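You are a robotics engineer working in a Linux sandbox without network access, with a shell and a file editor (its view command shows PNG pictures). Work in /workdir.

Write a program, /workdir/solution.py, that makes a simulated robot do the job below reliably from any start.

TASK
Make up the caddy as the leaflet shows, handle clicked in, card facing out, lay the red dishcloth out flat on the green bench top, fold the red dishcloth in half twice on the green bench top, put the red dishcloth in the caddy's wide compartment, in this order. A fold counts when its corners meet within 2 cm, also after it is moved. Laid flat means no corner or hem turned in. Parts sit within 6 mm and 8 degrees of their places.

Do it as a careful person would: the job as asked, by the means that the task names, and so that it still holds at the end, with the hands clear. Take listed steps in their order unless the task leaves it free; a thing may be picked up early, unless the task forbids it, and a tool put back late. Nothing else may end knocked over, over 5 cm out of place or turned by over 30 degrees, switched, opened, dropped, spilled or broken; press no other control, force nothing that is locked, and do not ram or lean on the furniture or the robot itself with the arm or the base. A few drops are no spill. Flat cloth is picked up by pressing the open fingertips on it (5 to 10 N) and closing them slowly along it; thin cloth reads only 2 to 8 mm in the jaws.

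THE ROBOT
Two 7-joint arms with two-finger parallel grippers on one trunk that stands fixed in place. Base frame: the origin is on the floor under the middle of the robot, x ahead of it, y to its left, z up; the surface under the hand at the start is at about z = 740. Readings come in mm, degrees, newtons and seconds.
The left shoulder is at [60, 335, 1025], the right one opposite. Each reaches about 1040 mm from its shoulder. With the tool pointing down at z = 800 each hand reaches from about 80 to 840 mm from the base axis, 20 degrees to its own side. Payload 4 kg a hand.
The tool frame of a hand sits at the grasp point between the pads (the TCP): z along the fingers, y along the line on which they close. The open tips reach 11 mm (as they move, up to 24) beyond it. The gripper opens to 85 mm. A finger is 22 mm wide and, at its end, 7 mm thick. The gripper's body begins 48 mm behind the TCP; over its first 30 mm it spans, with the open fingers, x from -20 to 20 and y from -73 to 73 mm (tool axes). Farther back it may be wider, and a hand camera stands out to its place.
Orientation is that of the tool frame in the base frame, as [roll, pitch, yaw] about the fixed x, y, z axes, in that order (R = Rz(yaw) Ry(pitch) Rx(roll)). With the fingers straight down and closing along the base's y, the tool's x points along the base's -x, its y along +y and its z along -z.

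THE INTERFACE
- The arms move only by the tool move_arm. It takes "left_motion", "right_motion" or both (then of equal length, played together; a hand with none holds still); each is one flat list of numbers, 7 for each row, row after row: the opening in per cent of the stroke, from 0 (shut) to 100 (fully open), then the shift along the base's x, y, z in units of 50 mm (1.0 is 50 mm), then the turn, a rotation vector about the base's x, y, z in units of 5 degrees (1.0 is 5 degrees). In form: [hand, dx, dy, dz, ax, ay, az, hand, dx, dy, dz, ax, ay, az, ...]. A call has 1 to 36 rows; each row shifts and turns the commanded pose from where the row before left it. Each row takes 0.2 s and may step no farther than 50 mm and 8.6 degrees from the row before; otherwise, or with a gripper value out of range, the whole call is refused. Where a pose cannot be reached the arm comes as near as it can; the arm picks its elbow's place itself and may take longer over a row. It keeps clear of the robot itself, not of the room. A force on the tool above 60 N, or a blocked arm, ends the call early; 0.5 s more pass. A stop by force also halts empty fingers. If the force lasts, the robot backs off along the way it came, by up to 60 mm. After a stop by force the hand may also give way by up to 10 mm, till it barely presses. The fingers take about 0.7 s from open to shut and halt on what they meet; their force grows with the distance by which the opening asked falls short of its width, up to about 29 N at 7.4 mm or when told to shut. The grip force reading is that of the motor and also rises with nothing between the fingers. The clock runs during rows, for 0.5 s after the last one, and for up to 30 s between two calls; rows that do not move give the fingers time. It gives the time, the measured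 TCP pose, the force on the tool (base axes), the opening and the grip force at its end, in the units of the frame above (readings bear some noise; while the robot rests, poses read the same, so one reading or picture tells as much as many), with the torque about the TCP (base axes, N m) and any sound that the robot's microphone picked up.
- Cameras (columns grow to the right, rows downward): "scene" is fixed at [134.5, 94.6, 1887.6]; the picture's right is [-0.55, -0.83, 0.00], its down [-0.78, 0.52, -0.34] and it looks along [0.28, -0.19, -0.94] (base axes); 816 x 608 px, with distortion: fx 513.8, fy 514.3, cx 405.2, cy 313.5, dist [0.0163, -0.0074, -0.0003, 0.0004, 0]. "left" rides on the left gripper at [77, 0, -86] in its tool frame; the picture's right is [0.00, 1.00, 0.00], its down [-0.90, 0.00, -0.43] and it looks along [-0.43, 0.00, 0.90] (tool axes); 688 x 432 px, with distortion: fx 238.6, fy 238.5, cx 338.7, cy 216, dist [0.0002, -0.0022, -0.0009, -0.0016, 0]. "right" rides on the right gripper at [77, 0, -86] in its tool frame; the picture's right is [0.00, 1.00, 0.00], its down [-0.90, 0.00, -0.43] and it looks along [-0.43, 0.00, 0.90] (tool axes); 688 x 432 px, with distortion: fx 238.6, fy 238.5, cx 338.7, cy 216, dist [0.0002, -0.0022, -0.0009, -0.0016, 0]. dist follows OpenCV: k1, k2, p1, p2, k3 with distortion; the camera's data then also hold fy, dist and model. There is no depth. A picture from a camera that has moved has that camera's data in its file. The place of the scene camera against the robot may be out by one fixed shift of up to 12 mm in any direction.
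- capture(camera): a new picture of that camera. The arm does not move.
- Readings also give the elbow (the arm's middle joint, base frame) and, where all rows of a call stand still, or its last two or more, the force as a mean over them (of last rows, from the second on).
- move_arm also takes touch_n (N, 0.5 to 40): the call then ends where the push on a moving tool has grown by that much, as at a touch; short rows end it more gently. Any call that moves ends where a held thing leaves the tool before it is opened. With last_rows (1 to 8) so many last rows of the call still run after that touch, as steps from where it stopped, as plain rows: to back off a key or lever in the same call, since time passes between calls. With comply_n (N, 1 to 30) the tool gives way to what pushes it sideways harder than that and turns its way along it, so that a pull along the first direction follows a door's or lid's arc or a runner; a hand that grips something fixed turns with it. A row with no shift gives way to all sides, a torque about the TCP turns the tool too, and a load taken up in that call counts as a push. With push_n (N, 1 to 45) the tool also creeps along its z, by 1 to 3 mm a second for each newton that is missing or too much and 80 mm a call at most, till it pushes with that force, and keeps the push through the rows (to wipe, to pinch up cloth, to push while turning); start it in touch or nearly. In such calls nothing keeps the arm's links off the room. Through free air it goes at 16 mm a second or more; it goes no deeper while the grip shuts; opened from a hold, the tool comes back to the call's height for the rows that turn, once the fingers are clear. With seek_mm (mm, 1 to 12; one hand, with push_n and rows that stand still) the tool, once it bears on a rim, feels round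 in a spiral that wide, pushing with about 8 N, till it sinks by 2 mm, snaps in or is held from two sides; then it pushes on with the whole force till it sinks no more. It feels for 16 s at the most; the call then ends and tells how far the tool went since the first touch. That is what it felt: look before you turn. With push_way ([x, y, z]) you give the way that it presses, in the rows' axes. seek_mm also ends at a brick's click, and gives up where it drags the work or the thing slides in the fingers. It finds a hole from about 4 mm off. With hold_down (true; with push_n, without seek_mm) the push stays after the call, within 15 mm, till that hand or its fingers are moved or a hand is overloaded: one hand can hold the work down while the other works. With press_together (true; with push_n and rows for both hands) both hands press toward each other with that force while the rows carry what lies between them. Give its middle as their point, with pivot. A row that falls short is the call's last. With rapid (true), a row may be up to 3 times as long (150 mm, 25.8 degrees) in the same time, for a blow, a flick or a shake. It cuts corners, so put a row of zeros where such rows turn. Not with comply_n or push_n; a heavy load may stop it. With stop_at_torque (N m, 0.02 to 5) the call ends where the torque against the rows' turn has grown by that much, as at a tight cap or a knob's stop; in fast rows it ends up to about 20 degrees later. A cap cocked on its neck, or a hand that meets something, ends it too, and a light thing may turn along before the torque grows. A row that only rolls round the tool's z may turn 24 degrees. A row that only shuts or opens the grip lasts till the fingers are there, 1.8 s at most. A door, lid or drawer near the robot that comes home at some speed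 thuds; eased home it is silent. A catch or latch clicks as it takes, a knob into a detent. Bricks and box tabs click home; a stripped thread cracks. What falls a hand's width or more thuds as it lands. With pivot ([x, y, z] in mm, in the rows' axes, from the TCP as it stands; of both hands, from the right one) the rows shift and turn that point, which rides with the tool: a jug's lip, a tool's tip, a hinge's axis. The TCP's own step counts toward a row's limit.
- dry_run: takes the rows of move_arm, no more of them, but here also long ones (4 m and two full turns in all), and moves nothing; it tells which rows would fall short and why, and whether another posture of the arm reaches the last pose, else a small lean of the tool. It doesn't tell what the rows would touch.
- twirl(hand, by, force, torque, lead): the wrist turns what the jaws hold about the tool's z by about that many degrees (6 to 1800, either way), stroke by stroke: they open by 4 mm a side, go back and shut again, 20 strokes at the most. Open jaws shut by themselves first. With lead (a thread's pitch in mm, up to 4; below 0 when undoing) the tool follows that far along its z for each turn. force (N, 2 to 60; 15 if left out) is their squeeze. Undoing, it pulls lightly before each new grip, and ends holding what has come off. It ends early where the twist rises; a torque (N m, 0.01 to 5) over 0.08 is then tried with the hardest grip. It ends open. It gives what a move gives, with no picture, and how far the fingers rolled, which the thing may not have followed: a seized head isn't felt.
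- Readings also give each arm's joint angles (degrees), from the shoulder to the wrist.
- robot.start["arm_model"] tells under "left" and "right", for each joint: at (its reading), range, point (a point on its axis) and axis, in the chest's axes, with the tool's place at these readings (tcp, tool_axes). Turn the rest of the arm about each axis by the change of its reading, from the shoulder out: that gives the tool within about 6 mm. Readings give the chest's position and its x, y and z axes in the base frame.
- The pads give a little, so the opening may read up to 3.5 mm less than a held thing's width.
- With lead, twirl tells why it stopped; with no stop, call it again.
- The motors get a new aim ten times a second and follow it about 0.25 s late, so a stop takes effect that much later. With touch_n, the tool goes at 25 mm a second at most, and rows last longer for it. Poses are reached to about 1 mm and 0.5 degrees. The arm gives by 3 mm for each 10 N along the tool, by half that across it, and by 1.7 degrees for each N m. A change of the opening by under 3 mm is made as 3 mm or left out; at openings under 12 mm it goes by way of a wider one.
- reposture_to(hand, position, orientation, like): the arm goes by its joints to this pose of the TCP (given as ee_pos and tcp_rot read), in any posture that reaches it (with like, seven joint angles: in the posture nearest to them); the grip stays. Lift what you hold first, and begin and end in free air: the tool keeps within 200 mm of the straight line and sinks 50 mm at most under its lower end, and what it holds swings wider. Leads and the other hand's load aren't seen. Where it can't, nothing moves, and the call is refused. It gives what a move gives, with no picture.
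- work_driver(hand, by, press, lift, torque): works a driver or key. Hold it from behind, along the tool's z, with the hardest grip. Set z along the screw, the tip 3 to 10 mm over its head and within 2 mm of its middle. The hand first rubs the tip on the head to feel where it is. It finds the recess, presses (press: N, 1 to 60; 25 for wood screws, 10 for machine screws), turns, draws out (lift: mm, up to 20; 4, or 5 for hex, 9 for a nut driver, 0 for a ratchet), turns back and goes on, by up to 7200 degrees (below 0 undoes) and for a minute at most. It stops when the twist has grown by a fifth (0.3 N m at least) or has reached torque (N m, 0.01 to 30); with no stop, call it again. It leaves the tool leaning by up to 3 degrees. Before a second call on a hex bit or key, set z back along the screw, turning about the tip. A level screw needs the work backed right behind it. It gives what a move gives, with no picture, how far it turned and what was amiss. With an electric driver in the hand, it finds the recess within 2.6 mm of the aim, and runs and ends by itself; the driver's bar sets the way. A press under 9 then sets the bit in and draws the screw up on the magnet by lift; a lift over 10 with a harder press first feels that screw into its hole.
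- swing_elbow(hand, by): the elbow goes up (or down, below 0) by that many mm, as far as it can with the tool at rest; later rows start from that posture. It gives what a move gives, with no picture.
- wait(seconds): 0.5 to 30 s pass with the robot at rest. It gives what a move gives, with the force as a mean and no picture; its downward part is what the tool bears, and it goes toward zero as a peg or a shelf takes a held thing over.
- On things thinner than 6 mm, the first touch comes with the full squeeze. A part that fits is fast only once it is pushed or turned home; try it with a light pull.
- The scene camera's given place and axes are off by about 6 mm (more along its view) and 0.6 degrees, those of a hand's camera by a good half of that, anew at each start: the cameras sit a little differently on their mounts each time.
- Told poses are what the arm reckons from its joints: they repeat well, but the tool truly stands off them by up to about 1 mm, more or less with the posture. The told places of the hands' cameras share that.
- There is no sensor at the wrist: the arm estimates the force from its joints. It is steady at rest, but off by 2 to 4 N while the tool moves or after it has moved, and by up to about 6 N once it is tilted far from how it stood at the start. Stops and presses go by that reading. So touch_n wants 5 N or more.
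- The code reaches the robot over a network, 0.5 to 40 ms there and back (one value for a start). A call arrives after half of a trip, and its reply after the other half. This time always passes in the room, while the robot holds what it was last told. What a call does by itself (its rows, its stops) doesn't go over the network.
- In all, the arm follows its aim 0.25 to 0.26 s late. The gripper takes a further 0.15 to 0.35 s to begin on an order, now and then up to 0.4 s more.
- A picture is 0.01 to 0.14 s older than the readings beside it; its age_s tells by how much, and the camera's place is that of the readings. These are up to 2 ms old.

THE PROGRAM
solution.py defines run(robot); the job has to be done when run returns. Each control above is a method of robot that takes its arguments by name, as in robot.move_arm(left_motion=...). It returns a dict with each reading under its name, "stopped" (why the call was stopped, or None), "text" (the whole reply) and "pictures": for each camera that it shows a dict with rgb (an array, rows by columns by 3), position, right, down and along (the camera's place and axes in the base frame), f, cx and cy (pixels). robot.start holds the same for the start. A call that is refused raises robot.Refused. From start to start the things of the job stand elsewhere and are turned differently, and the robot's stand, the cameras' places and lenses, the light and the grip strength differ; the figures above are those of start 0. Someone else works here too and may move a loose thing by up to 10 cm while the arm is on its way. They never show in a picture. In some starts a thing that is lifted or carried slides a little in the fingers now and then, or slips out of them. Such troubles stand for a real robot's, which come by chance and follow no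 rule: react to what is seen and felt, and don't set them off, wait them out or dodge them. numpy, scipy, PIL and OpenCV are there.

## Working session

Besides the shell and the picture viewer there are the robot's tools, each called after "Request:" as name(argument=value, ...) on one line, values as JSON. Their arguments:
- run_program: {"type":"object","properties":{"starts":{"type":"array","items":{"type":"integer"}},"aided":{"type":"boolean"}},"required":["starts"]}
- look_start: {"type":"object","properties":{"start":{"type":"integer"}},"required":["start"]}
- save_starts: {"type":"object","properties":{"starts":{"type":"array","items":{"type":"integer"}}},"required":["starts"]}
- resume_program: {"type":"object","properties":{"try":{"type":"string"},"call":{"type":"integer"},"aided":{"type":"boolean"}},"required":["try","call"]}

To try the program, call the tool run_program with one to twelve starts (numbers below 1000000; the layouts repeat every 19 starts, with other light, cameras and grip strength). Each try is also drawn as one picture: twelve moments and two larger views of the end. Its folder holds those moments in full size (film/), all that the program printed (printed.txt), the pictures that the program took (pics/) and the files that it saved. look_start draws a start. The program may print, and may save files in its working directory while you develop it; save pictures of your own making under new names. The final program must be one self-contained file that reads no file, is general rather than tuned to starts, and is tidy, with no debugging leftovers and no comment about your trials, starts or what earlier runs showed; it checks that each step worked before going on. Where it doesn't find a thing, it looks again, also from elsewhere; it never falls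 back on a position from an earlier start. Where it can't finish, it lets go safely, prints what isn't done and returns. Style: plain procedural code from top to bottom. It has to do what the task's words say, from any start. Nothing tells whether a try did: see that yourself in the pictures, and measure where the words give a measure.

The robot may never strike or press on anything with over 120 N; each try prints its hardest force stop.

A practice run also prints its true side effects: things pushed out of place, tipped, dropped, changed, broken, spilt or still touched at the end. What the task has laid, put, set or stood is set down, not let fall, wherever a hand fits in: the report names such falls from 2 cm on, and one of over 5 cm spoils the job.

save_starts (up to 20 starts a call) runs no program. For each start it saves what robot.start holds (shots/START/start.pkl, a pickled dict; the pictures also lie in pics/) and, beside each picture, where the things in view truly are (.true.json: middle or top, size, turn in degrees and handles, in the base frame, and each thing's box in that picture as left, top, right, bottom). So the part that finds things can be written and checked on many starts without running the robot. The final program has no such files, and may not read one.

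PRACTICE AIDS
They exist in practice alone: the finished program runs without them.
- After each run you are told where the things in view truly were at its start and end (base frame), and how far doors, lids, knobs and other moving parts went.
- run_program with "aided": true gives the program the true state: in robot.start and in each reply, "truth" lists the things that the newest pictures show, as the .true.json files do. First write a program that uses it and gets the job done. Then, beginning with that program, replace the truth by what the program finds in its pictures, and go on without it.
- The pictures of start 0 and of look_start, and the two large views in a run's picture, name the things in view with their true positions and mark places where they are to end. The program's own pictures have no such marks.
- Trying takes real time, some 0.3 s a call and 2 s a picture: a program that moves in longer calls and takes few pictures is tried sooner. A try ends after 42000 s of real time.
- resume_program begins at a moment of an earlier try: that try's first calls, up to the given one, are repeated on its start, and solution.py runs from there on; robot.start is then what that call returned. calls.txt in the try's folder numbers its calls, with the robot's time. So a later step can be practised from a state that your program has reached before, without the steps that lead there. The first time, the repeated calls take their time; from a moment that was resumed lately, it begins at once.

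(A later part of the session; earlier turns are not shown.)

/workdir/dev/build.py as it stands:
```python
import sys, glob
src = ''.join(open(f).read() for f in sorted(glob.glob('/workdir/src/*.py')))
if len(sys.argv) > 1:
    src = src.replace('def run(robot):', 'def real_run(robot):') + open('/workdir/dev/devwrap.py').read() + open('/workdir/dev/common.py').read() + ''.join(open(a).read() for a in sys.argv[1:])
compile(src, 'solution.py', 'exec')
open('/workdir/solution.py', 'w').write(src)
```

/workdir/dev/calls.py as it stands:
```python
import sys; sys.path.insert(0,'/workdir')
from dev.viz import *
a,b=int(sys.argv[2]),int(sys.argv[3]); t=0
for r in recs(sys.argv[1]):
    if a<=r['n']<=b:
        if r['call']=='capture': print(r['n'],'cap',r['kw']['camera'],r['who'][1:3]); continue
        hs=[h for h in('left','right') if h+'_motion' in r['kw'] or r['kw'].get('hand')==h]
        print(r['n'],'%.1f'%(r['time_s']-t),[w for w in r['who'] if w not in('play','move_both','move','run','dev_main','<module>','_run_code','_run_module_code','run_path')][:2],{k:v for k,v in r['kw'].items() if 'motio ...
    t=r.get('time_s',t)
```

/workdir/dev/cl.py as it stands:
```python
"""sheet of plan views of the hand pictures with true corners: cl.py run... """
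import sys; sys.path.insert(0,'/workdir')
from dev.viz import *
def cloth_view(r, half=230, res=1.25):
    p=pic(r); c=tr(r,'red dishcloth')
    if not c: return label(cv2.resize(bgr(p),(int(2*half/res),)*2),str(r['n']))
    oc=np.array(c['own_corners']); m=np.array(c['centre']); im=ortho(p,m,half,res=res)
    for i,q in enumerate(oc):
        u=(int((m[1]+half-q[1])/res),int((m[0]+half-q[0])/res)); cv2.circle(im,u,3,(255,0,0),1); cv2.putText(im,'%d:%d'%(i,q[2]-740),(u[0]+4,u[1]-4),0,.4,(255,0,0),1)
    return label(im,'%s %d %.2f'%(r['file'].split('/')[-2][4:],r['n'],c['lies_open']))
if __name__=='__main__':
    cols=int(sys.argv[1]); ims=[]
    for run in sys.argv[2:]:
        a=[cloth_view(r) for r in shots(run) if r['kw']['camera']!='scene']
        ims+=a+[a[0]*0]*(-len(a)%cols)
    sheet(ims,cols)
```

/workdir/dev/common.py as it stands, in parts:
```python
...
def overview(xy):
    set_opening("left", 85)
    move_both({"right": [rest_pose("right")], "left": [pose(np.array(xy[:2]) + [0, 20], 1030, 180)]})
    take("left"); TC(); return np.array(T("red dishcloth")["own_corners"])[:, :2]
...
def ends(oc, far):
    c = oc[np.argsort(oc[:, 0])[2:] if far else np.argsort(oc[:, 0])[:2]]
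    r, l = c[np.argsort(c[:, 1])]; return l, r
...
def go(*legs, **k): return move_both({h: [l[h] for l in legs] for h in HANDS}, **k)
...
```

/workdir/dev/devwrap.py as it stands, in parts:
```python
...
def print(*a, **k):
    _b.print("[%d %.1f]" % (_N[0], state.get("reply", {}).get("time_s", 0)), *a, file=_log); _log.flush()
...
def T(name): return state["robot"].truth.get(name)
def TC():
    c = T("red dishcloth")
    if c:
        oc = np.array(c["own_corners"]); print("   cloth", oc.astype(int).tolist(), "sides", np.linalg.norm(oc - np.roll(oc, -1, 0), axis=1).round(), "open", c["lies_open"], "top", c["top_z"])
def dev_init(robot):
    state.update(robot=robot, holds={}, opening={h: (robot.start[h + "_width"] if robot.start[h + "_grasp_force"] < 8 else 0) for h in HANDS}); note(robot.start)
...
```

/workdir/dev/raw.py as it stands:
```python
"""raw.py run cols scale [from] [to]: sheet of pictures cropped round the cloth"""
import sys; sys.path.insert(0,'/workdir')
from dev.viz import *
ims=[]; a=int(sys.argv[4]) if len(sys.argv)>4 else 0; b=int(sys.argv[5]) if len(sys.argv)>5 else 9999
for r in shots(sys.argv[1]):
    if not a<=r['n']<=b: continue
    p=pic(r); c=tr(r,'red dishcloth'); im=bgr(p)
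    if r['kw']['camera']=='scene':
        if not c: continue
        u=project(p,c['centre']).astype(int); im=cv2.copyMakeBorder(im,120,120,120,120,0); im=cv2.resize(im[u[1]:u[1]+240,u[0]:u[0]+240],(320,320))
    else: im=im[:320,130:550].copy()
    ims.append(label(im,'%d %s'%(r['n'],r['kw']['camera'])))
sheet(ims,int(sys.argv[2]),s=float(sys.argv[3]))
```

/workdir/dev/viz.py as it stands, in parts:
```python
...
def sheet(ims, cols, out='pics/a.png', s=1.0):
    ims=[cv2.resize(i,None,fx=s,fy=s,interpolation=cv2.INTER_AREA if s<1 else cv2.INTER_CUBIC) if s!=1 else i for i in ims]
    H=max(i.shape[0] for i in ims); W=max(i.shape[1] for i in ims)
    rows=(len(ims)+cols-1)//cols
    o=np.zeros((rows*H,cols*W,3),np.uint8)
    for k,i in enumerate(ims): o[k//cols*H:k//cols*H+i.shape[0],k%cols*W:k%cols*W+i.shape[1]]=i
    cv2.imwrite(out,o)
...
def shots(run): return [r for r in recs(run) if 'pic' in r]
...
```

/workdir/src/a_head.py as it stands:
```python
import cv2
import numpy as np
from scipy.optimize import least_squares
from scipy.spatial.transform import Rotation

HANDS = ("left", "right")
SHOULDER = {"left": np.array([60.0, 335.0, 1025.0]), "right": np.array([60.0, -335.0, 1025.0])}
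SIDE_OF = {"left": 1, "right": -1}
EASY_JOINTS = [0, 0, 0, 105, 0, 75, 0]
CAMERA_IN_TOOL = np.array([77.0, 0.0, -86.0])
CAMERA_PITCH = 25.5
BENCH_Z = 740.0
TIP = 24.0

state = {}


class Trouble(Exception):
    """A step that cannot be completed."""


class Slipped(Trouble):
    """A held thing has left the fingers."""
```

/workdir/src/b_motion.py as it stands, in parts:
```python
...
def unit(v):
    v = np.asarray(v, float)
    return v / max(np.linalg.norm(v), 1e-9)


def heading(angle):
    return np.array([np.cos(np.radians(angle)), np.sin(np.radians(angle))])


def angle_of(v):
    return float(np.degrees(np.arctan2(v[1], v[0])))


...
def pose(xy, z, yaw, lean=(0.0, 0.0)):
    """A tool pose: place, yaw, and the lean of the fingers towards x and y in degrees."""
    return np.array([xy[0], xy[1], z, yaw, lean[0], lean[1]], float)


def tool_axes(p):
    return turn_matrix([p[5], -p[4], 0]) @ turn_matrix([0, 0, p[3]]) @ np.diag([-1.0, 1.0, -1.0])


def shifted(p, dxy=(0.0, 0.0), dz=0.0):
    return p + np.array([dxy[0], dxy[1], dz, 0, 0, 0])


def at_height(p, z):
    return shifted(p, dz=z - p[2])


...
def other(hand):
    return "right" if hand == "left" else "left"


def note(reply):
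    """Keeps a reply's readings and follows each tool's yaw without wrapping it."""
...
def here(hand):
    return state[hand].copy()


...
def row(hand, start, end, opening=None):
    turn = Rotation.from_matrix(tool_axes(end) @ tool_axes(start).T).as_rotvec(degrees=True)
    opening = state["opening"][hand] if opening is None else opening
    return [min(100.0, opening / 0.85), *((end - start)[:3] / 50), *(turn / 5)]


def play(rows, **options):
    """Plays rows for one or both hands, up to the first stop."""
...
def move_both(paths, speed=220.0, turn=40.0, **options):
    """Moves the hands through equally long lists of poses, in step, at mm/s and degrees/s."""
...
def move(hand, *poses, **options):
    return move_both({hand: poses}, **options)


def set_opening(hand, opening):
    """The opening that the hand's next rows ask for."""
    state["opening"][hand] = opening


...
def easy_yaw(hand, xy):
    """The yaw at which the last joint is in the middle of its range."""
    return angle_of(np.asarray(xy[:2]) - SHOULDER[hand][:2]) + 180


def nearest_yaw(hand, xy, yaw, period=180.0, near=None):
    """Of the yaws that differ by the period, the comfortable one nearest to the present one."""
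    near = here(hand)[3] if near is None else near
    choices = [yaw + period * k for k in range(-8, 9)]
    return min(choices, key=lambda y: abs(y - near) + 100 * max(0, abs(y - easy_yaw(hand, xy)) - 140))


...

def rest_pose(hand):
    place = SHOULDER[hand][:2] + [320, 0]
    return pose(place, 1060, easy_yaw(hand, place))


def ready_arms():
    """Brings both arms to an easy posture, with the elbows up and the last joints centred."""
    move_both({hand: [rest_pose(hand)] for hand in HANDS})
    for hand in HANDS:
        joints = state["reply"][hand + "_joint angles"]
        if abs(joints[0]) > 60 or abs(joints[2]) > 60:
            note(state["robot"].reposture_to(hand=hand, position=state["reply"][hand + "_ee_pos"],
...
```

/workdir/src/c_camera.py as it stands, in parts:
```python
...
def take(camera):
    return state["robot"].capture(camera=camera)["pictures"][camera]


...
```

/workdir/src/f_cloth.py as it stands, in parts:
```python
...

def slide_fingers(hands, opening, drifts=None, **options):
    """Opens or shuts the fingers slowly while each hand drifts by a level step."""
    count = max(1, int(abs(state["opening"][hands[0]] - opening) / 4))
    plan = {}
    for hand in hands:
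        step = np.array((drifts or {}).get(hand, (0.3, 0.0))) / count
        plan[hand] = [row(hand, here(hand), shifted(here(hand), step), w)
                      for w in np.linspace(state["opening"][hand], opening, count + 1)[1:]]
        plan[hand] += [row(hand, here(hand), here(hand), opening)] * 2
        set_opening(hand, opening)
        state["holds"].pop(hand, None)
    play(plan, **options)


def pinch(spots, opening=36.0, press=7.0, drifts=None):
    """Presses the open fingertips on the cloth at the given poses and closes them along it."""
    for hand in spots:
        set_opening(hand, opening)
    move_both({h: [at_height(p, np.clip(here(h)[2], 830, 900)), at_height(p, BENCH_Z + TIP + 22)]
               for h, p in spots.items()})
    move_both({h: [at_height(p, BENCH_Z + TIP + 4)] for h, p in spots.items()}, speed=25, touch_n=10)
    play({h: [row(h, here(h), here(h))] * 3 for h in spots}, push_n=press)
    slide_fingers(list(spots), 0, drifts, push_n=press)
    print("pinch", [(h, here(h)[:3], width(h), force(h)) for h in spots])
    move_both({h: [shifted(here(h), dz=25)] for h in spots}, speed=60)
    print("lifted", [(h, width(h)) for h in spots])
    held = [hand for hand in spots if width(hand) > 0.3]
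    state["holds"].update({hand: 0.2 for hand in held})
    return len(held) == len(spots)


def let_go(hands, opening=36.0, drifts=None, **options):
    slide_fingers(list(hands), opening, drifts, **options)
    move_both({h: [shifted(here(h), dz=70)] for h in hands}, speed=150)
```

```bash
cd /workdir; python - <<'E'
from dev.viz import *
R=shots('runs/013_start6')
for r in R: 
    c=tr(r,'red dishcloth'); print(r['n'],r['kw']['camera'], c and (c['lies_open'],c['top_z']))
print(tr(R[-1],'red dishcloth'))
E
python dev/cl.py 4 runs/013_start6; cat dev/e6.py dev/e9.py
```

```text
1 scene (0.86, 765.0)
2 left (0.86, 765.0)
9 scene (0.2, 1057.0)
14 left (0.94, 758.0)
21 scene (0.13, 1053.0)
23 left (0.5, 883.0)
24 right (0.5, 883.0)
26 left (0.46, 773.0)
27 right (0.46, 773.0)
31 left (0.47, 770.0)
{'name': 'red dishcloth', 'centre': [394.0, 38.0, 745.0], 'corners': [[322.0, -106.0, 742.0], [453.0, -114.0, 741.0], [473.0, 182.0, 741.0], [340.0, 147.0, 744.0]], 'top_z': 770.0, 'own_corners': [[456.0, -103.0, 744.0], [453.0, -114.0, 741.0], [473.0, 182.0, 741.0], [459.0, 179.0, 750.0]], 'lies_open': 0.47}
SIDE = 290.0
def corner_spot(hand, k, inset=20):
    s = k["tip"] + inset * k["inward"]
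    yaw = nearest_yaw(hand, s, angle_of(k["inward"]), near=easy_yaw(hand, s))
    state["flip", hand] = wrap(yaw - angle_of(k["inward"]))
    return pose(s, 0, yaw)
def yaw_for(hand, xy, inward):
    return nearest_yaw(hand, xy, inward + state["flip", hand], 360)
def show(k): print("corner", k["tip"], "angle %.0f" % k["angle"], k["lengths"], "blunt %.1f" % k["blunt"], k["inward"])
def trail(hand, zone):
    way = np.array([0, SIDE_OF[hand]], float); o = other(hand)
    start, end = zone - way * 170, zone + way * 220
    yaw = nearest_yaw(hand, start, angle_of(way))
    top = within_reach(hand, pose(start, BENCH_Z + TIP + SIDE * 1.414 + 5, yaw))
    set_opening(o, 85)
    move(o, rest_pose(o))
    move(hand, within_reach(hand, shifted(here(hand), dz=200)), top)
    take("scene"); TC()
    move(hand, within_reach(hand, pose(zone + way * 80, BENCH_Z + 230, yaw)), pose(end, BENCH_Z + 130, yaw), speed=180)
    tip_at = end - way * 330
    move(o, view_pose(o, tip_at, 960, nearest_yaw(o, tip_at, 180, 360)))
    p = take(o); TC()
    k = trailing_corner(cloth_outline(p, tip_at), -way); show(k)
    return k
def get(hand, k, tries=(20, 28, 36)):
    for inset in tries:
        if pinch({hand: corner_spot(hand, k, inset)}): return
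    raise Trouble("no pinch")
def dev_main(robot):
    dev_init(robot); ready_arms(); print(robot.start["left_joint angles"], state["reply"]["left_joint angles"], state["reply"]["right_joint angles"])
    b = np.array(T("green bench top")["top"]); front = b[0] - 395
    park_caddy()
    zone = np.array([front + 180, np.clip(b[1] - 45, -80, 60)])
    m = np.array(T("red dishcloth")["centre"][:2])
    move("left", view_pose("left", m, 980, 180))
    k = trailing_corner(cloth_outline(take("left"), m), unit([-1, -1])); show(k); TC()
    get("left", k)
    k = trail("left", zone)
    get("right", k)
    grip("left", 60); move("left", shifted(here("left"), dz=80))
    k = trail("right", zone)
    i = int(np.argmax(k["lengths"])); w = k["ways"][i]; n = k["ways"][1 - i]; n = unit(n - (n @ w) * w)
    d = np.clip(k["lengths"][i] - 15, 60, 110)
    s = k["tip"] + d * w + 14 * n
    if not pinch({"left": pose(s, 0, nearest_yaw("left", s, angle_of(n)))}): raise Trouble("P")
    span = 0.9 * np.hypot(SIDE - 28, SIDE - 14 - d)
    hl, hr = here("left"), here("right")
    P = lambda x, z: {h: within_reach(h, pose([x, zone[1] + SIDE_OF[h] * span / 2], z, y)) for h, y in (("left", hl[3]), ("right", hr[3]))}
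    legs = [P(front + 20, 1040), P(front + 200, 870), P(front + 310, 810)]
    move_both({h: [shifted(here(h), dz=60), legs[0][h]] for h in HANDS}); take("scene"); TC()
    move_both({h: [legs[1][h], legs[2][h]] for h in HANDS}, speed=170)
    grip("left", 50); set_opening("left", 85)
    at = np.array([front + 110, zone[1] + 30])
    move("left", shifted(here("left"), dz=100), view_pose("left", at, 960, 180))
    p = take("left"); TC()
    k = trailing_corner(cloth_outline(p, at), np.array([-1., 0])); show(k)
    get("left", k)
    span = SIDE - 35
    hl, hr = here("left"), here("right")
    hl[3] = yaw_for("left", zone, 225); hr[3] = yaw_for("right", zone, 135)
    legs = [P(front + 100, 1050), P(front - 10, 1050), P(front - 10, 950), P(front + 100, 850), P(front + 300, 790), P(front + 320, 768)]
    move_both({h: [shifted(here(h), dz=80), legs[0][h]] for h in HANDS}); take("scene"); TC()
    move_both({h: [l[h] for l in legs[1:]] for h in HANDS}, speed=170); take("scene"); TC()
    let_go(HANDS)
    set_opening("left", 85)
    move_both({"right": [rest_pose("right")], "left": [view_pose("left", zone, 1050, 180)]})
    take("left"); TC()
def dev_main(robot):
    dev_init(robot)
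    take("scene"); take("left")
    oc = np.array(T("red dishcloth")["own_corners"])[:, :2]
    front = 225; y0 = 20; out = {"left": (0, 15), "right": (0, -15)}
    a = take_edge(oc, False)
    span = np.linalg.norm((here("left") - here("right"))[:2]); print("span", span)
    yaws = {h: here(h)[3] + 90 - a for h in HANDS}
    P = lambda x, z: {h: pose([x, y0 + SIDE_OF[h] * span / 2], z, yaws[h]) for h in HANDS}
    go = lambda *legs, **k: move_both({h: [l[h] for l in legs] for h in HANDS}, **k)
    go(P(front + 230, 980), P(front + 350, 1060)); take("scene"); TC()
    go(P(front + 75, 790), P(front + 50, 768), speed=170); TC()
    let_go(HANDS, 42, out, push_n=3)
    oc = overview([front + 180, y0])
    a = take_edge(oc, True)
    span = np.linalg.norm((here("left") - here("right"))[:2]); print("span", span)
    yaws = {h: here(h)[3] + 90 - a for h in HANDS}
    go(P(front + 260, 900), P(front + 300, 1060)); take("scene"); TC()
    go(P(front + 100, 890), speed=150); take("left"); take("right"); TC()
    oc = np.array(T("red dishcloth")["own_corners"]); low = oc[np.argsort(oc[:, 2])[:2]]; x = low[:, 0].mean(); y0 = low[:, 1].mean()
    go(P(x - 100, 850), P(x - 45, 800), P(x - 21, 771), speed=120); take("left"); take("right"); TC()
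    let_go(HANDS, 42, out, push_n=3)
    oc = overview([front + 200, y0])
```

View /workdir/pics/a.png

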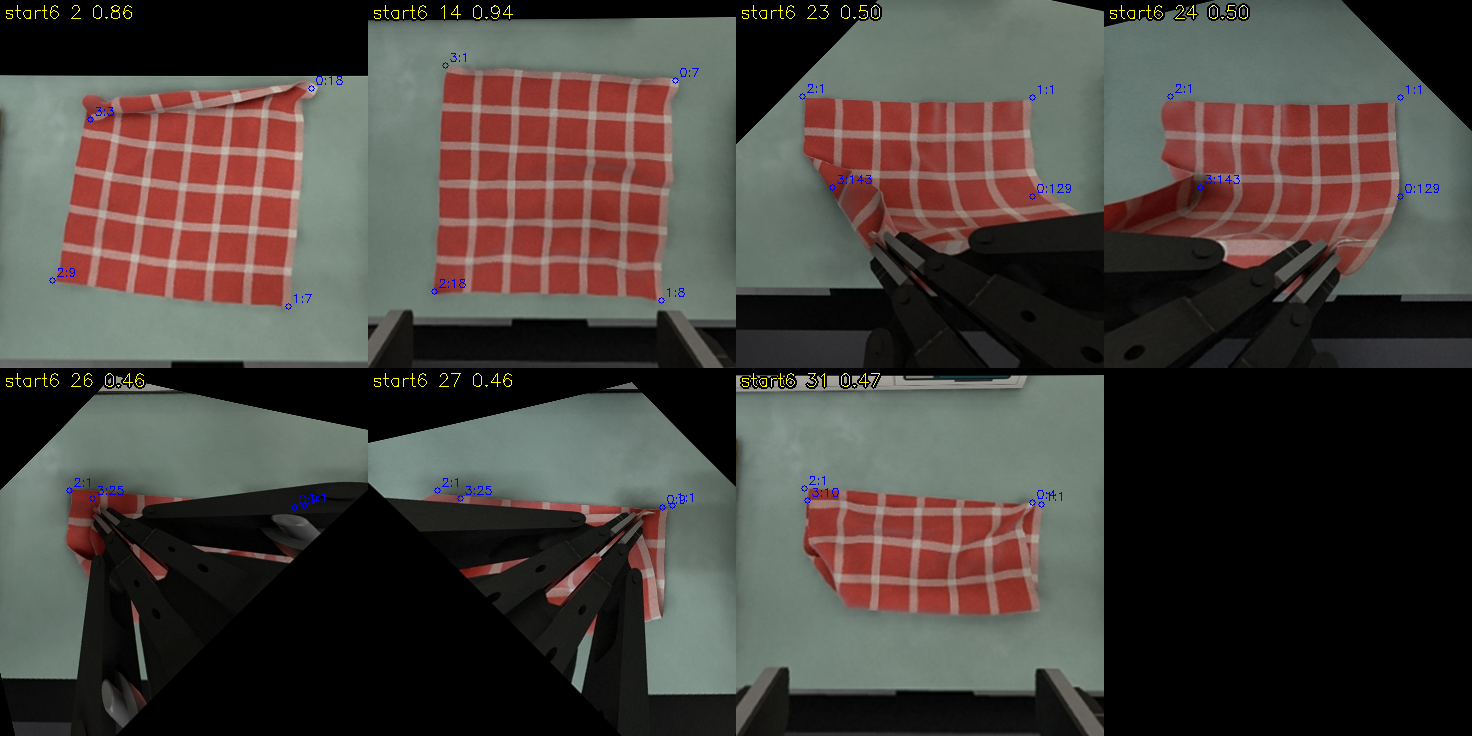

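```bash
cd /workdir; python - <<'E'
import re
s=open('src/b_motion.py').read()
i=s.index('def rest_pose')
s=s[:i]+'''def rest_pose(hand):
    place = SHOULDER[hand][:2] + [450, 0]
    return pose(place, 1020, easy_yaw(hand, place))


def ready_arm(hand):
    """Brings an arm to an easy posture, with the elbow up and the last joint centred."""
    p = rest_pose(hand)
    turn = Rotation.from_matrix(tool_axes(p)).as_euler("xyz", degrees=True)
    note(state["robot"].reposture_to(hand=hand, position=p[:3].tolist(), orientation=turn.tolist(), like=EASY_JOINTS))
'''
open('src/b_motion.py','w').write(s)
s=open('src/a_head.py').read().replace('[0, 0, 0, 105, 0, 75, 0]','[0, 22, 0, 86, 0, 72, 0]')
open('src/a_head.py','w').write(s)
E
cat > dev/e11.py <<'E'
def lay(spots, way, start, lean=30, length=130):
    """spots: hand -> pose; start: shift of the place where the lay begins"""
    L = lambda s, z, l: {h: pose(p[:2] + start + s * way, z, p[3], -way * l) for h, p in spots.items()}
    hs = list(spots)
    def run(*legs, **k): move_both({h: [l[h] for l in legs] for h in hs}, **k)
    up = {h: at_height(p, 764 + length + 20) for h, p in spots.items()}
    run(up, L(0, 764 + length + 20, 0), speed=120); take("scene"); TC()
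    if len(hs) == 1: take(other(hs[0]))
    run(L(40, 764 + length - 10, 0), L(length + 30, 790, lean * .7), L(length + 60, 770, lean), speed=120); take("scene"); TC()
    for h in hs: set_opening(h, 24); state["holds"].pop(h, None)
    run(L(length + 63, 772, lean), L(length + 66, 774, lean), L(length + 69, 776, lean), speed=15)
    run(L(length + 100, 830, lean), L(length + 100, 900, 0), speed=150)
def dev_main(robot):
    dev_init(robot)
    for h in HANDS: ready_arm(h); print(state["reply"][h + "_joint angles"])
    oc = overview([405, 20]); front = 225
    fl, fr = ends(oc, True)[0], ends(oc, True)[1]; nl, nr = ends(oc, False)
    l, r = (fl + nl) / 2, (fr + nr) / 2; e = unit(l - r); a = angle_of(e) - 90
    spots = {"left": pose(l - 16 * e, 0, 270 + a), "right": pose(r + 16 * e, 0, 90 + a)}
    if not pinch(spots, 42, 7, {h: 20 * heading(a + 90) * 0 + (0.3, 0) for h in HANDS}): raise Trouble("pinch")
    lay(spots, heading(a), np.array([front + 90 - l[0], 0]))
    oc = overview([400, 20])
    c = np.array(T("red dishcloth")["corners"])[:, :2]; m = c.mean(0); print("rect", c)
    l, r = oc[np.argsort(oc[:, 1])[2:]].mean(0), oc[np.argsort(oc[:, 1])[:2]].mean(0); e = unit(l - r); a = angle_of(e) - 90
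    m = (l + r) / 2 + 73 * heading(a)
    move("left", pose(m + [0, 300], 900, 270))
    spots = {"right": pose(m, 0, 180 + a)}
    if not pinch(spots, 42, 7): raise Trouble("pinch")
    lay(spots, -e, e * 100)
    oc = overview(m)
E
python dev/build.py dev/e11.py
```

```text
(no output)
```

Request:
resume_program(try="runs/013_start6", call=75, aided=true)

```text
start 6: the program ran to its end; ended at 248 s after 32 calls; force stops 0; side effects: none; picture: runs/015_start6/film.png
truly, at the start (base frame, mm): teal caddy middle [437.0, -378.0, 760.0], turned -128.0 degrees; white caddy insert middle [452.0, 388.0, 771.0], turned -4.0 degrees; dish gel bottle middle [357.0, 467.0, 810.0], turned -94.0 degrees; scouring powder tub middle [352.0, 395.0, 796.0], turned -94.0 degrees; pot brush middle [347.0, 323.0, 790.0], turned -94.0 degrees; combo price card middle [289.0, 450.0, 773.0], turned -94.0 degrees; green scouring pad middle [280.0, 338.0, 771.0], turned -94.0 degrees; teal caddy handle middle [517.0, 383.0, 811.0], turned -4.0 degrees; red dishcloth middle [434.0, 63.0, 759.0], its own corners [[385.0, 143.0, 741.0], [371.0, 28.0, 756.0], [403.0, -5.0, 752.0], [533.0, 85.0, 741.0]], 27% lying open; green bench top top [620.0, 65.0, 740.0], turned 90.0 degrees; caddy's wide compartment top [397.0, -410.0, 744.0], turned -128.0 degrees; caddy leaflet middle [694.0, 124.0, 873.0], turned -89.0 degrees; caddy parts tray middle [402.0, 391.0, 755.0], turned -94.0 degrees
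truly, at the end (base frame, mm): teal caddy middle [388.0, -375.0, 760.0], turned 90.0 degrees; white caddy insert middle [452.0, 388.0, 771.0], turned -4.0 degrees; dish gel bottle middle [357.0, 467.0, 810.0], turned -94.0 degrees; scouring powder tub middle [352.0, 395.0, 796.0], turned -94.0 degrees; pot brush middle [347.0, 323.0, 790.0], turned -94.0 degrees; combo price card middle [289.0, 450.0, 773.0], turned -94.0 degrees; green scouring pad middle [280.0, 338.0, 771.0], turned -94.0 degrees; teal caddy handle middle [517.0, 383.0, 811.0], turned -4.0 degrees; red dishcloth middle [425.0, -1.0, 752.0], its own corners [[497.0, -37.0, 743.0], [377.0, 45.0, 741.0], [336.0, 43.0, 756.0], [412.0, 113.0, 741.0]], 31% lying open; green bench top top [620.0, 65.0, 740.0], turned 90.0 degrees; caddy's wide compartment top [399.0, -325.0, 744.0], turned 90.0 degrees; caddy leaflet middle [694.0, 124.0, 873.0], turned -89.0 degrees
```

```bash
cd /workdir; cat runs/015_start6/log.txt | cut -c1-260; python dev/raw.py runs/015_start6 4 1.0
```

```text
[1 178.7] [-1.1, 20.9, -0.4, 85.6, 0.1, 73.7, 0.6]
[2 180.8] [-0.8, 20.6, 0.1, 85.8, -0.1, 73.5, 0.7]
[4 183.7]    cloth [[520, -141, 747], [244, -124, 748], [256, 160, 758], [538, 146, 741]] sides [277. 284. 283. 288.] open 0.94 top 758.0
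[8 205.9] pinch [('left', array([396.4, 136.3, 765.5]), 2.8, array([-0.4, -0.7,  7. ])), ('right', array([ 383.5, -116.1,  765.9]), 2.4, array([ 0. , -0.9,  8.2]))]
[9 207.2] lifted [('left', 2.8), ('right', 2.4)]
[11 209.7]    cloth [[313, -134, 763], [271, -127, 762], [296, 161, 763], [320, 151, 758]] sides [ 43. 289.  26. 285.] open 0.12 top 904.0
[13 212.6]    cloth [[354, -139, 742], [346, -132, 746], [367, 153, 768], [368, 139, 749]] sides [ 11. 287.  24. 278.] open 0.49 top 768.0
[17 220.0]    cloth [[355, -140, 742], [347, -133, 746], [364, 150, 767], [367, 137, 747]] sides [ 11. 284.  24. 277.] open 0.49 top 767.0
[17 220.0] rect [[ 347. -133.]
 [ 489. -142.]
 [ 504.  150.]
 [ 364.  150.]]
[22 233.2] pinch [('right', array([432.3,   0.4, 766.6]), 8.8, array([0.2, 0.8, 7.5]))]
[23 234.3] lifted [('right', 8.8)]
[25 237.0]    cloth [[482, -15, 744], [379, 84, 763], [357, 133, 770], [399, 118, 741]] sides [144.  54.  53. 157.] open 0.18 top 906.0
[28 240.5]    cloth [[497, -36, 744], [377, 44, 741], [336, 43, 756], [412, 112, 741]] sides [144.  44. 104. 171.] open 0.3 top 782.0
[32 247.6]    cloth [[497, -37, 743], [377, 45, 741], [336, 43, 756], [412, 113, 741]] sides [145.  44. 104. 172.] open 0.31 top 781.0
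```

View /workdir/pics/a.png

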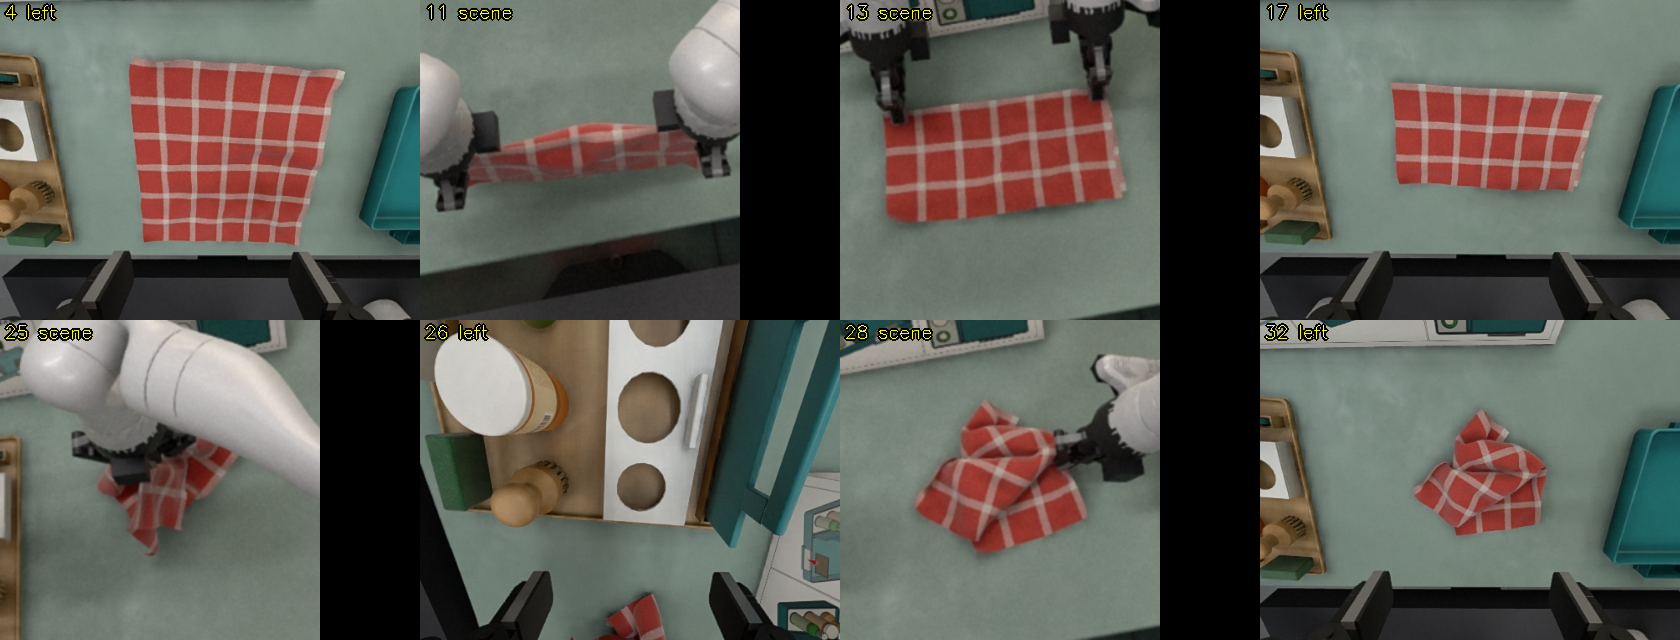

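```bash
cd /workdir
python - <<'E'
s=open('src/f_cloth.py').read()
a=s.index('def slide_fingers'); b=s.index('def pinch')
s=s[:a]+'''def slide_fingers(hands, opening, drifts=None, **options):
    """Opens or shuts the fingers slowly; each hand drifts by a level step or sways in its place."""
    count = max(1, int(abs(state["opening"][hands[0]] - opening) / 4))
    plan = {}
    for hand in hands:
        sway = 1.5 * tool_axes(here(hand))[:2, 1]
        steps = [np.array(drifts[hand]) / count if drifts else sway * (-1) ** i for i in range(count)]
        plan[hand] = [row(hand, here(hand), shifted(here(hand), step), w)
                      for step, w in zip(steps, np.linspace(state["opening"][hand], opening, count + 1)[1:])]
        plan[hand] += [row(hand, here(hand), here(hand), opening)] * 2
        set_opening(hand, opening)
        state["holds"].pop(hand, None)
    play(plan, **options)


'''+s[b:]
open('src/f_cloth.py','w').write(s)
E
cat > dev/e12.py <<'E'
def lay(spots, way, start, lean=30, length=130, opening=24):
    """spots: hand -> pose; start: shift of the place where the lay begins"""
    L = lambda s, z, l: {h: pose(p[:2] + start + s * way, z, p[3], p[4:] - way * l) for h, p in spots.items()}
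    hs = list(spots)
    def run(*legs, **k): move_both({h: [l[h] for l in legs] for h in hs}, **k)
    up = {h: at_height(p, 764 + length + 20) for h, p in spots.items()}
    run(up, L(0, 764 + length + 20, 0), speed=120); take("scene"); TC()
    run(L(40, 764 + length - 10, 0), L(length + 30, 790, lean * .7), L(length + 60, 772, lean), speed=120); take("scene"); TC()
    for h in hs: set_opening(h, opening); state["holds"].pop(h, None)
    run(L(length + 63, 774, lean), L(length + 66, 776, lean), L(length + 69, 778, lean), speed=15)
    run(L(length + 100, 830, lean), L(length + 100, 900, 0), speed=150)
def dev_main(robot):
    dev_init(robot)
    for h in HANDS: ready_arm(h)
    oc = overview([405, 20]); front = 225; y0 = 20
    l, r = ends(oc, True); e = unit(l - r); a = angle_of(e) - 90; n = heading(a)
    spots = {"left": pose(l - 15 * e - 29 * n, 0, 270 + a), "right": pose(r + 15 * e - 29 * n, 0, 90 + a)}
    if not pinch(spots, 42, 7, {h: -21 * n for h in HANDS}): raise Trouble("pinch")
    P = lambda x, z: {"left": pose([x, y0 + 134], z, 270), "right": pose([x, y0 - 134], z, 90)}
    go(P(400, 900), P(300, 1035)); take("scene"); TC()
    go(P(330, 990), P(490, 820), P(530, 770), speed=150); take("scene"); TC()
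    let_go(HANDS, 46, {h: [23, 0] for h in HANDS}, push_n=5)
    oc = overview([410, 20])
    fl, fr = ends(oc, True); nl, nr = ends(oc, False)
    l, r = (fl + nl) / 2, (fr + nr) / 2; e = unit(l - r); a = angle_of(e) - 90
    spots = {"left": pose(l - 16 * e, 0, 270 + a), "right": pose(r + 16 * e, 0, 90 + a)}
    if not pinch(spots, 42, 7): raise Trouble("pinch")
    lay(spots, heading(a), np.array([front + 90 - l[0], 0]))
    oc = overview([400, 20])
    l, r = oc[np.argsort(oc[:, 1])[2:]].mean(0), oc[np.argsort(oc[:, 1])[:2]].mean(0); e = unit(l - r); a = angle_of(e) - 90; n = heading(a)
    m = (l + r) / 2
    spots = {"left": pose(m + 18 * n, 0, a, 5 * n), "right": pose(m + 128 * n, 0, 180 + a, -5 * n)}
    move_both({h: [at_height(spots[h], 950)] for h in HANDS})
    if not pinch(spots, 50, 7): raise Trouble("pinch")
    lay(spots, e, -e * 130, opening=34)
    oc = overview(m)
    c = oc.mean(0); d = unit(e + n); a = angle_of(d) + 90
    move("left", rest_pose("left"))
    spots = {"right": pose(c + 48 * d, 0, nearest_yaw("right", c, a))}
    if not pinch(spots, 60, 8, {"right": 25 * d}): raise Trouble("pinch")
    lay(spots, -d, 130 * d, 10, 140, 45)
    oc = overview(m)
E
python dev/build.py dev/e12.py
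```

```text
(no output)
```

Request:
resume_program(try="runs/013_start6", call=75, aided=true)

```text
start 6: the program ran to its end; ended at 256 s after 42 calls; force stops 0; side effects: none; picture: runs/016_start6/film.png
truly, at the start (base frame, mm): teal caddy middle [437.0, -378.0, 760.0], turned -128.0 degrees; white caddy insert middle [452.0, 388.0, 771.0], turned -4.0 degrees; dish gel bottle middle [357.0, 467.0, 810.0], turned -94.0 degrees; scouring powder tub middle [352.0, 395.0, 796.0], turned -94.0 degrees; pot brush middle [347.0, 323.0, 790.0], turned -94.0 degrees; combo price card middle [289.0, 450.0, 773.0], turned -94.0 degrees; green scouring pad middle [280.0, 338.0, 771.0], turned -94.0 degrees; teal caddy handle middle [517.0, 383.0, 811.0], turned -4.0 degrees; red dishcloth middle [434.0, 63.0, 759.0], its own corners [[385.0, 143.0, 741.0], [371.0, 28.0, 756.0], [403.0, -5.0, 752.0], [533.0, 85.0, 741.0]], 27% lying open; green bench top top [620.0, 65.0, 740.0], turned 90.0 degrees; caddy's wide compartment top [397.0, -410.0, 744.0], turned -128.0 degrees; caddy leaflet middle [694.0, 124.0, 873.0], turned -89.0 degrees; caddy parts tray middle [402.0, 391.0, 755.0], turned -94.0 degrees
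truly, at the end (base frame, mm): teal caddy middle [388.0, -375.0, 760.0], turned 90.0 degrees; white caddy insert middle [452.0, 388.0, 771.0], turned -4.0 degrees; dish gel bottle middle [357.0, 467.0, 810.0], turned -94.0 degrees; scouring powder tub middle [352.0, 395.0, 796.0], turned -94.0 degrees; pot brush middle [347.0, 323.0, 790.0], turned -94.0 degrees; combo price card middle [289.0, 450.0, 773.0], turned -94.0 degrees; green scouring pad middle [280.0, 338.0, 771.0], turned -94.0 degrees; teal caddy handle middle [517.0, 383.0, 811.0], turned -4.0 degrees; red dishcloth middle [423.0, 17.0, 747.0], its own corners [[332.0, -42.0, 747.0], [352.0, -52.0, 750.0], [368.0, 8.0, 741.0], [363.0, -51.0, 741.0]], 27% lying open; green bench top top [620.0, 65.0, 740.0], turned 90.0 degrees; caddy's wide compartment top [399.0, -325.0, 744.0], turned 90.0 degrees; caddy leaflet middle [694.0, 124.0, 873.0], turned -89.0 degrees; caddy parts tray middle [402.0, 391.0, 755.0], turned -94.0 degrees; yellow t-shirt middle [748.0, 460.0, 772.0], its own corners (two of the hem, then the upper outer ends) [[669.0, 455.0, 741.0], [741.0, 463.0, 741.0], [797.0, 361.0, 741.0], [693.0, 537.0, 741.0]], the middle of its top edge [832.0, 437.0, 745.0], 20% lying open
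EXC h({h: [l[h] for l in legs] for h in hs}, **k)
                         ~~~~~~~~~^^^^^^^^^^^^^^^^^^^^^^^^^^^^^^^^^^^^^^^^^^^^
  File "solution.py", line 134, in move_both
    raise Trouble(f"the {hand} arm did not get where it was sent")
<run_path>.Trouble: the left arm did not get where it was sent
```

```bash
cd /workdir; R=$(ls -d runs/* | tail -1); cat $R/log.txt | cut -c1-260; python dev/raw.py $R 5 1.0
```

```text
[4 183.7]    cloth [[520, -141, 747], [244, -124, 748], [256, 160, 758], [538, 146, 741]] sides [277. 284. 283. 288.] open 0.94 top 758.0
[8 193.3] pinch [('left', array([489. , 133.7, 765.6]), 2.8, array([ 2.9, -0.3,  6.6])), ('right', array([ 473.1, -122.5,  765.9]), 2.8, array([ 3.5, -0.6,  7.4]))]
[9 194.6] lifted [('left', 2.8), ('right', 2.8)]
[11 196.7]    cloth [[301, -125, 1004], [260, -103, 774], [311, 161, 768], [308, 172, 999]] sides [235. 269. 231. 297.] open 0.09 top 1026.0
[13 199.8]    cloth [[532, -125, 741], [311, -129, 746], [308, 159, 758], [545, 171, 741]] sides [221. 288. 238. 296.] open 0.8 top 761.0
[17 207.4]    cloth [[561, -123, 744], [312, -129, 746], [304, 159, 758], [586, 166, 741]] sides [249. 288. 283. 290.] open 0.9 top 762.0
[21 216.2] pinch [('left', array([445. , 145.3, 765.4]), 2.4, array([0.2, 0.1, 7. ])), ('right', array([ 436.6, -110.2,  765.9]), 2.4, array([ 2. , -0.1,  6.2]))]
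[22 217.5] lifted [('left', 2.4), ('right', 2.4)]
[24 220.4]    cloth [[295, -116, 747], [277, -127, 777], [283, 160, 767], [313, 175, 759]] sides [ 37. 287.  34. 292.] open 0.11 top 903.0
[26 223.3]    cloth [[346, -115, 747], [370, -132, 750], [364, 162, 756], [368, 175, 742]] sides [ 30. 294.  20. 291.] open 0.51 top 763.0
[30 230.7]    cloth [[346, -115, 746], [370, -131, 750], [365, 161, 758], [369, 175, 742]] sides [ 29. 292.  22. 291.] open 0.51 top 758.0
[35 244.6] pinch [('left', array([381.9,  21.1, 767.5]), 7.6, array([-0.3,  0.6,  7.7])), ('right', array([490.3,  18.6, 766.9]), 4.0, array([ 0.5, -2. ,  6.5]))]
[36 246.4] lifted [('left', 7.2), ('right', 4.0)]
[38 249.6]    cloth [[345, -118, 771], [366, -124, 762], [368, -68, 785], [368, -93, 760]] sides [24. 61. 35. 36.] open 0.08 top 910.0
[40 252.8]    cloth [[337, -40, 747], [356, -50, 751], [369, 9, 741], [367, -49, 741]] sides [22. 61. 58. 32.] open 0.25 top 771.0
[42 256.1] Traceback (most recent call last):
  File "solution.py", line 388, in run
    try: dev_main(_Proxy(robot))
         ~~~~~~~~^^^^^^^^^^^^^^^
  File "solution.py", line 463, in dev_main
    lay(spots, e, -e * 130, opening=34)
    ~~~^^^^^^^^^^^^^^^^^^^^^^^^^^^^^^^^
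  File "solution.py", line 439, in lay
    run(L(length + 100, 830, lean), L(length + 100, 900, 0), speed=150)
    ~~~^^^^^^^^^^^^^^^^^^^^^^^^^^^^^^^^^^^^^^^^^^^^^^^^^^^^^^^^^^^^^^^^
  File "solution.py", line 433, in run
    def run(*legs, **k): move_both({h: [l[h] for l in legs] for h in hs}, **k)
                         ~~~~~~~~~^^^^^^^^^^^^^^^^^^^^^^^^^^^^^^^^^^^^^^^^^^^^
  File "solution.py", line 134, in move_both
    raise Trouble(f"the {hand} arm did not get where it was sent")
<run_path>.Trouble: the left arm did not get where it was sent
```

View /workdir/pics/a.png

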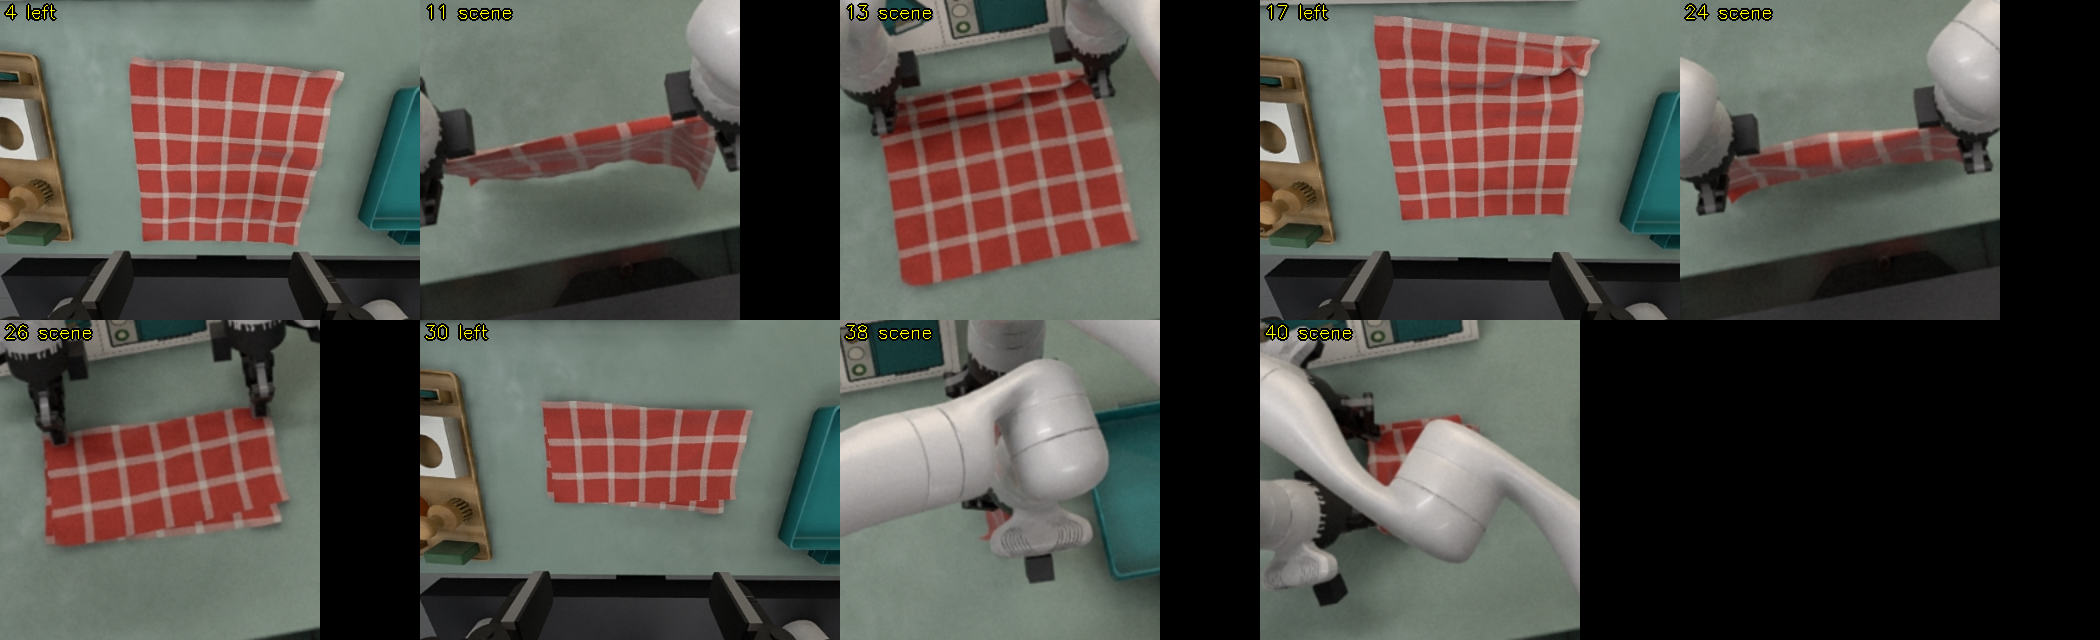

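```bash
cd /workdir; python dev/calls.py runs/016_start6 31 42 j | cut -c1-520; python - <<'E'
from dev.viz import *
import glob
f=sorted(glob.glob('runs/016_start6/film/*.png')); print(f)
sheet([cv2.imread(x) for x in f[-4:]],2)
E
```

```text
31 5.9 ['_run_module_as_main'] {} l n23 [381.2, 21.9, 950.2] w85.2 F[-0.2, -0.1, 1.0] j[14, 29, -48, 98, 29, 62, 110] r n23 [491.2, 18.8, 950.2] w24.4 F[-0.3, 0.0, 1.0] j[33, 41, -9, 65, 3, 78, -42] 
32 2.3 ['pinch'] {} l n5 [379.6, 22.3, 786.8] w50.4 F[-0.6, -0.1, 0.2] j[23, 43, -35, 109, 46, 39, 95] r n5 [490.7, 19.5, 787.2] w50.4 F[0.9, -0.2, 0.4] j[32, 52, -9, 76, 5, 56, -43] 
33 1.3 ['pinch'] {'touch_n': 10} l n4 [380.5, 21.1, 767.3] w50.4 F[-0.7, 0.1, 1.3] j[24, 45, -33, 110, 48, 36, 92] r n4 [490.2, 18.5, 766.7] w50.0 F[1.3, 0.0, 0.3] j[32, 53, -9, 78, 5, 53, -43] 
34 1.1 ['pinch', '_run_module_as_main'] {'push_n': 7} l n3 [380.9, 21.2, 764.2] w50.4 F[-1.0, -0.4, 2.9] j[25, 45, -32, 110, 48, 36, 92] r n3 [490.4, 18.6, 763.7] w50.4 F[1.0, -0.3, 6.0] j[32, 54, -9, 78, 5, 53, -43] 
35 3.3 ['slide_fingers', 'pinch'] {'push_n': 7} l n14 [381.9, 21.1, 767.5] w7.6 F[-0.3, 0.6, 7.7] j[24, 45, -33, 110, 48, 36, 92] r n14 [490.3, 18.6, 766.9] w4.0 F[0.5, -2.0, 6.5] j[32, 53, -9, 78, 5, 53, -43] 
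36 1.8 ['pinch'] {} l n3 [380.8, 21.9, 788.6] w7.2 F[-0.2, -1.2, -1.7] j[23, 43, -35, 109, 46, 39, 95] r n3 [489.3, 18.1, 786.8] w4.0 F[0.7, -2.2, -1.5] j[32, 52, -10, 77, 5, 56, -42] 
37 3.2 ['lay'] {} l n12 [376.8, -108.9, 914.5] w7.2 F[0.4, -0.1, 0.0] j[33, 43, -43, 80, 35, 68, 100] r n12 [486.6, -112.5, 914.1] w4.0 F[0.7, -1.6, -0.5] j[19, 34, -10, 86, 3, 65, -31] 
38 cap scene ['lay', 'dev_main']
39 3.2 ['lay'] {} l n12 [382.4, 82.1, 772.6] w4.4 F[0.4, 0.4, 3.1] j[-6, 45, -31, 131, 58, -8, 108] r n12 [492.1, 79.7, 773.6] w3.6 F[-2.1, -0.9, 1.7] j[51, 82, 2, 16, 13, 108, -50] 
40 cap scene ['lay', 'dev_main']
41 2.4 ['lay'] {} l n6 [381.6, 90.4, 776.8] w34.4 F[-0.6, 0.1, -1.4] j[-10, 45, -35, 131, 60, -4, 108] r n6 [491.5, 86.2, 776.3] w33.6 F[0.1, -1.5, 3.5] j[51, 88, 4, 1, 11, 118, -48] 
42 0.9 ['lay'] {} l n7 [382.5, 102.0, 794.8] w34.4 F[-1.3, 0.8, -1.3] j[-19, 46, -45, 131, 61, 3, 108] r n7 [490.0, 90.1, 785.2] w33.6 F[-0.2, -0.8, 4.5] j[51, 87, 5, 1, 11, 118, -49]  right hand out of reach, approached as far as the arm can: row 1 (row 1: joint 4, 6 at its end (1 is at the shoulder); short by 12.0 mm and 0.0 degrees)
['runs/016_start6/film/00_174s.png', 'runs/016_start6/film/01_184s.png', 'runs/016_start6/film/02_195s.png', 'runs/016_start6/film/03_197s.png', 'runs/016_start6/film/04_200s.png', 'runs/016_start6/film/05_211s.png', 'runs/016_start6/film/06_223s.png', 'runs/016_start6/film/07_237s.png', 'runs/016_start6/film/08_250s.png', 'runs/016_start6/film/09_250s.png', 'runs/016_start6/film/10_253s.png', 'runs/016_start6/film/11_256s.png']
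```

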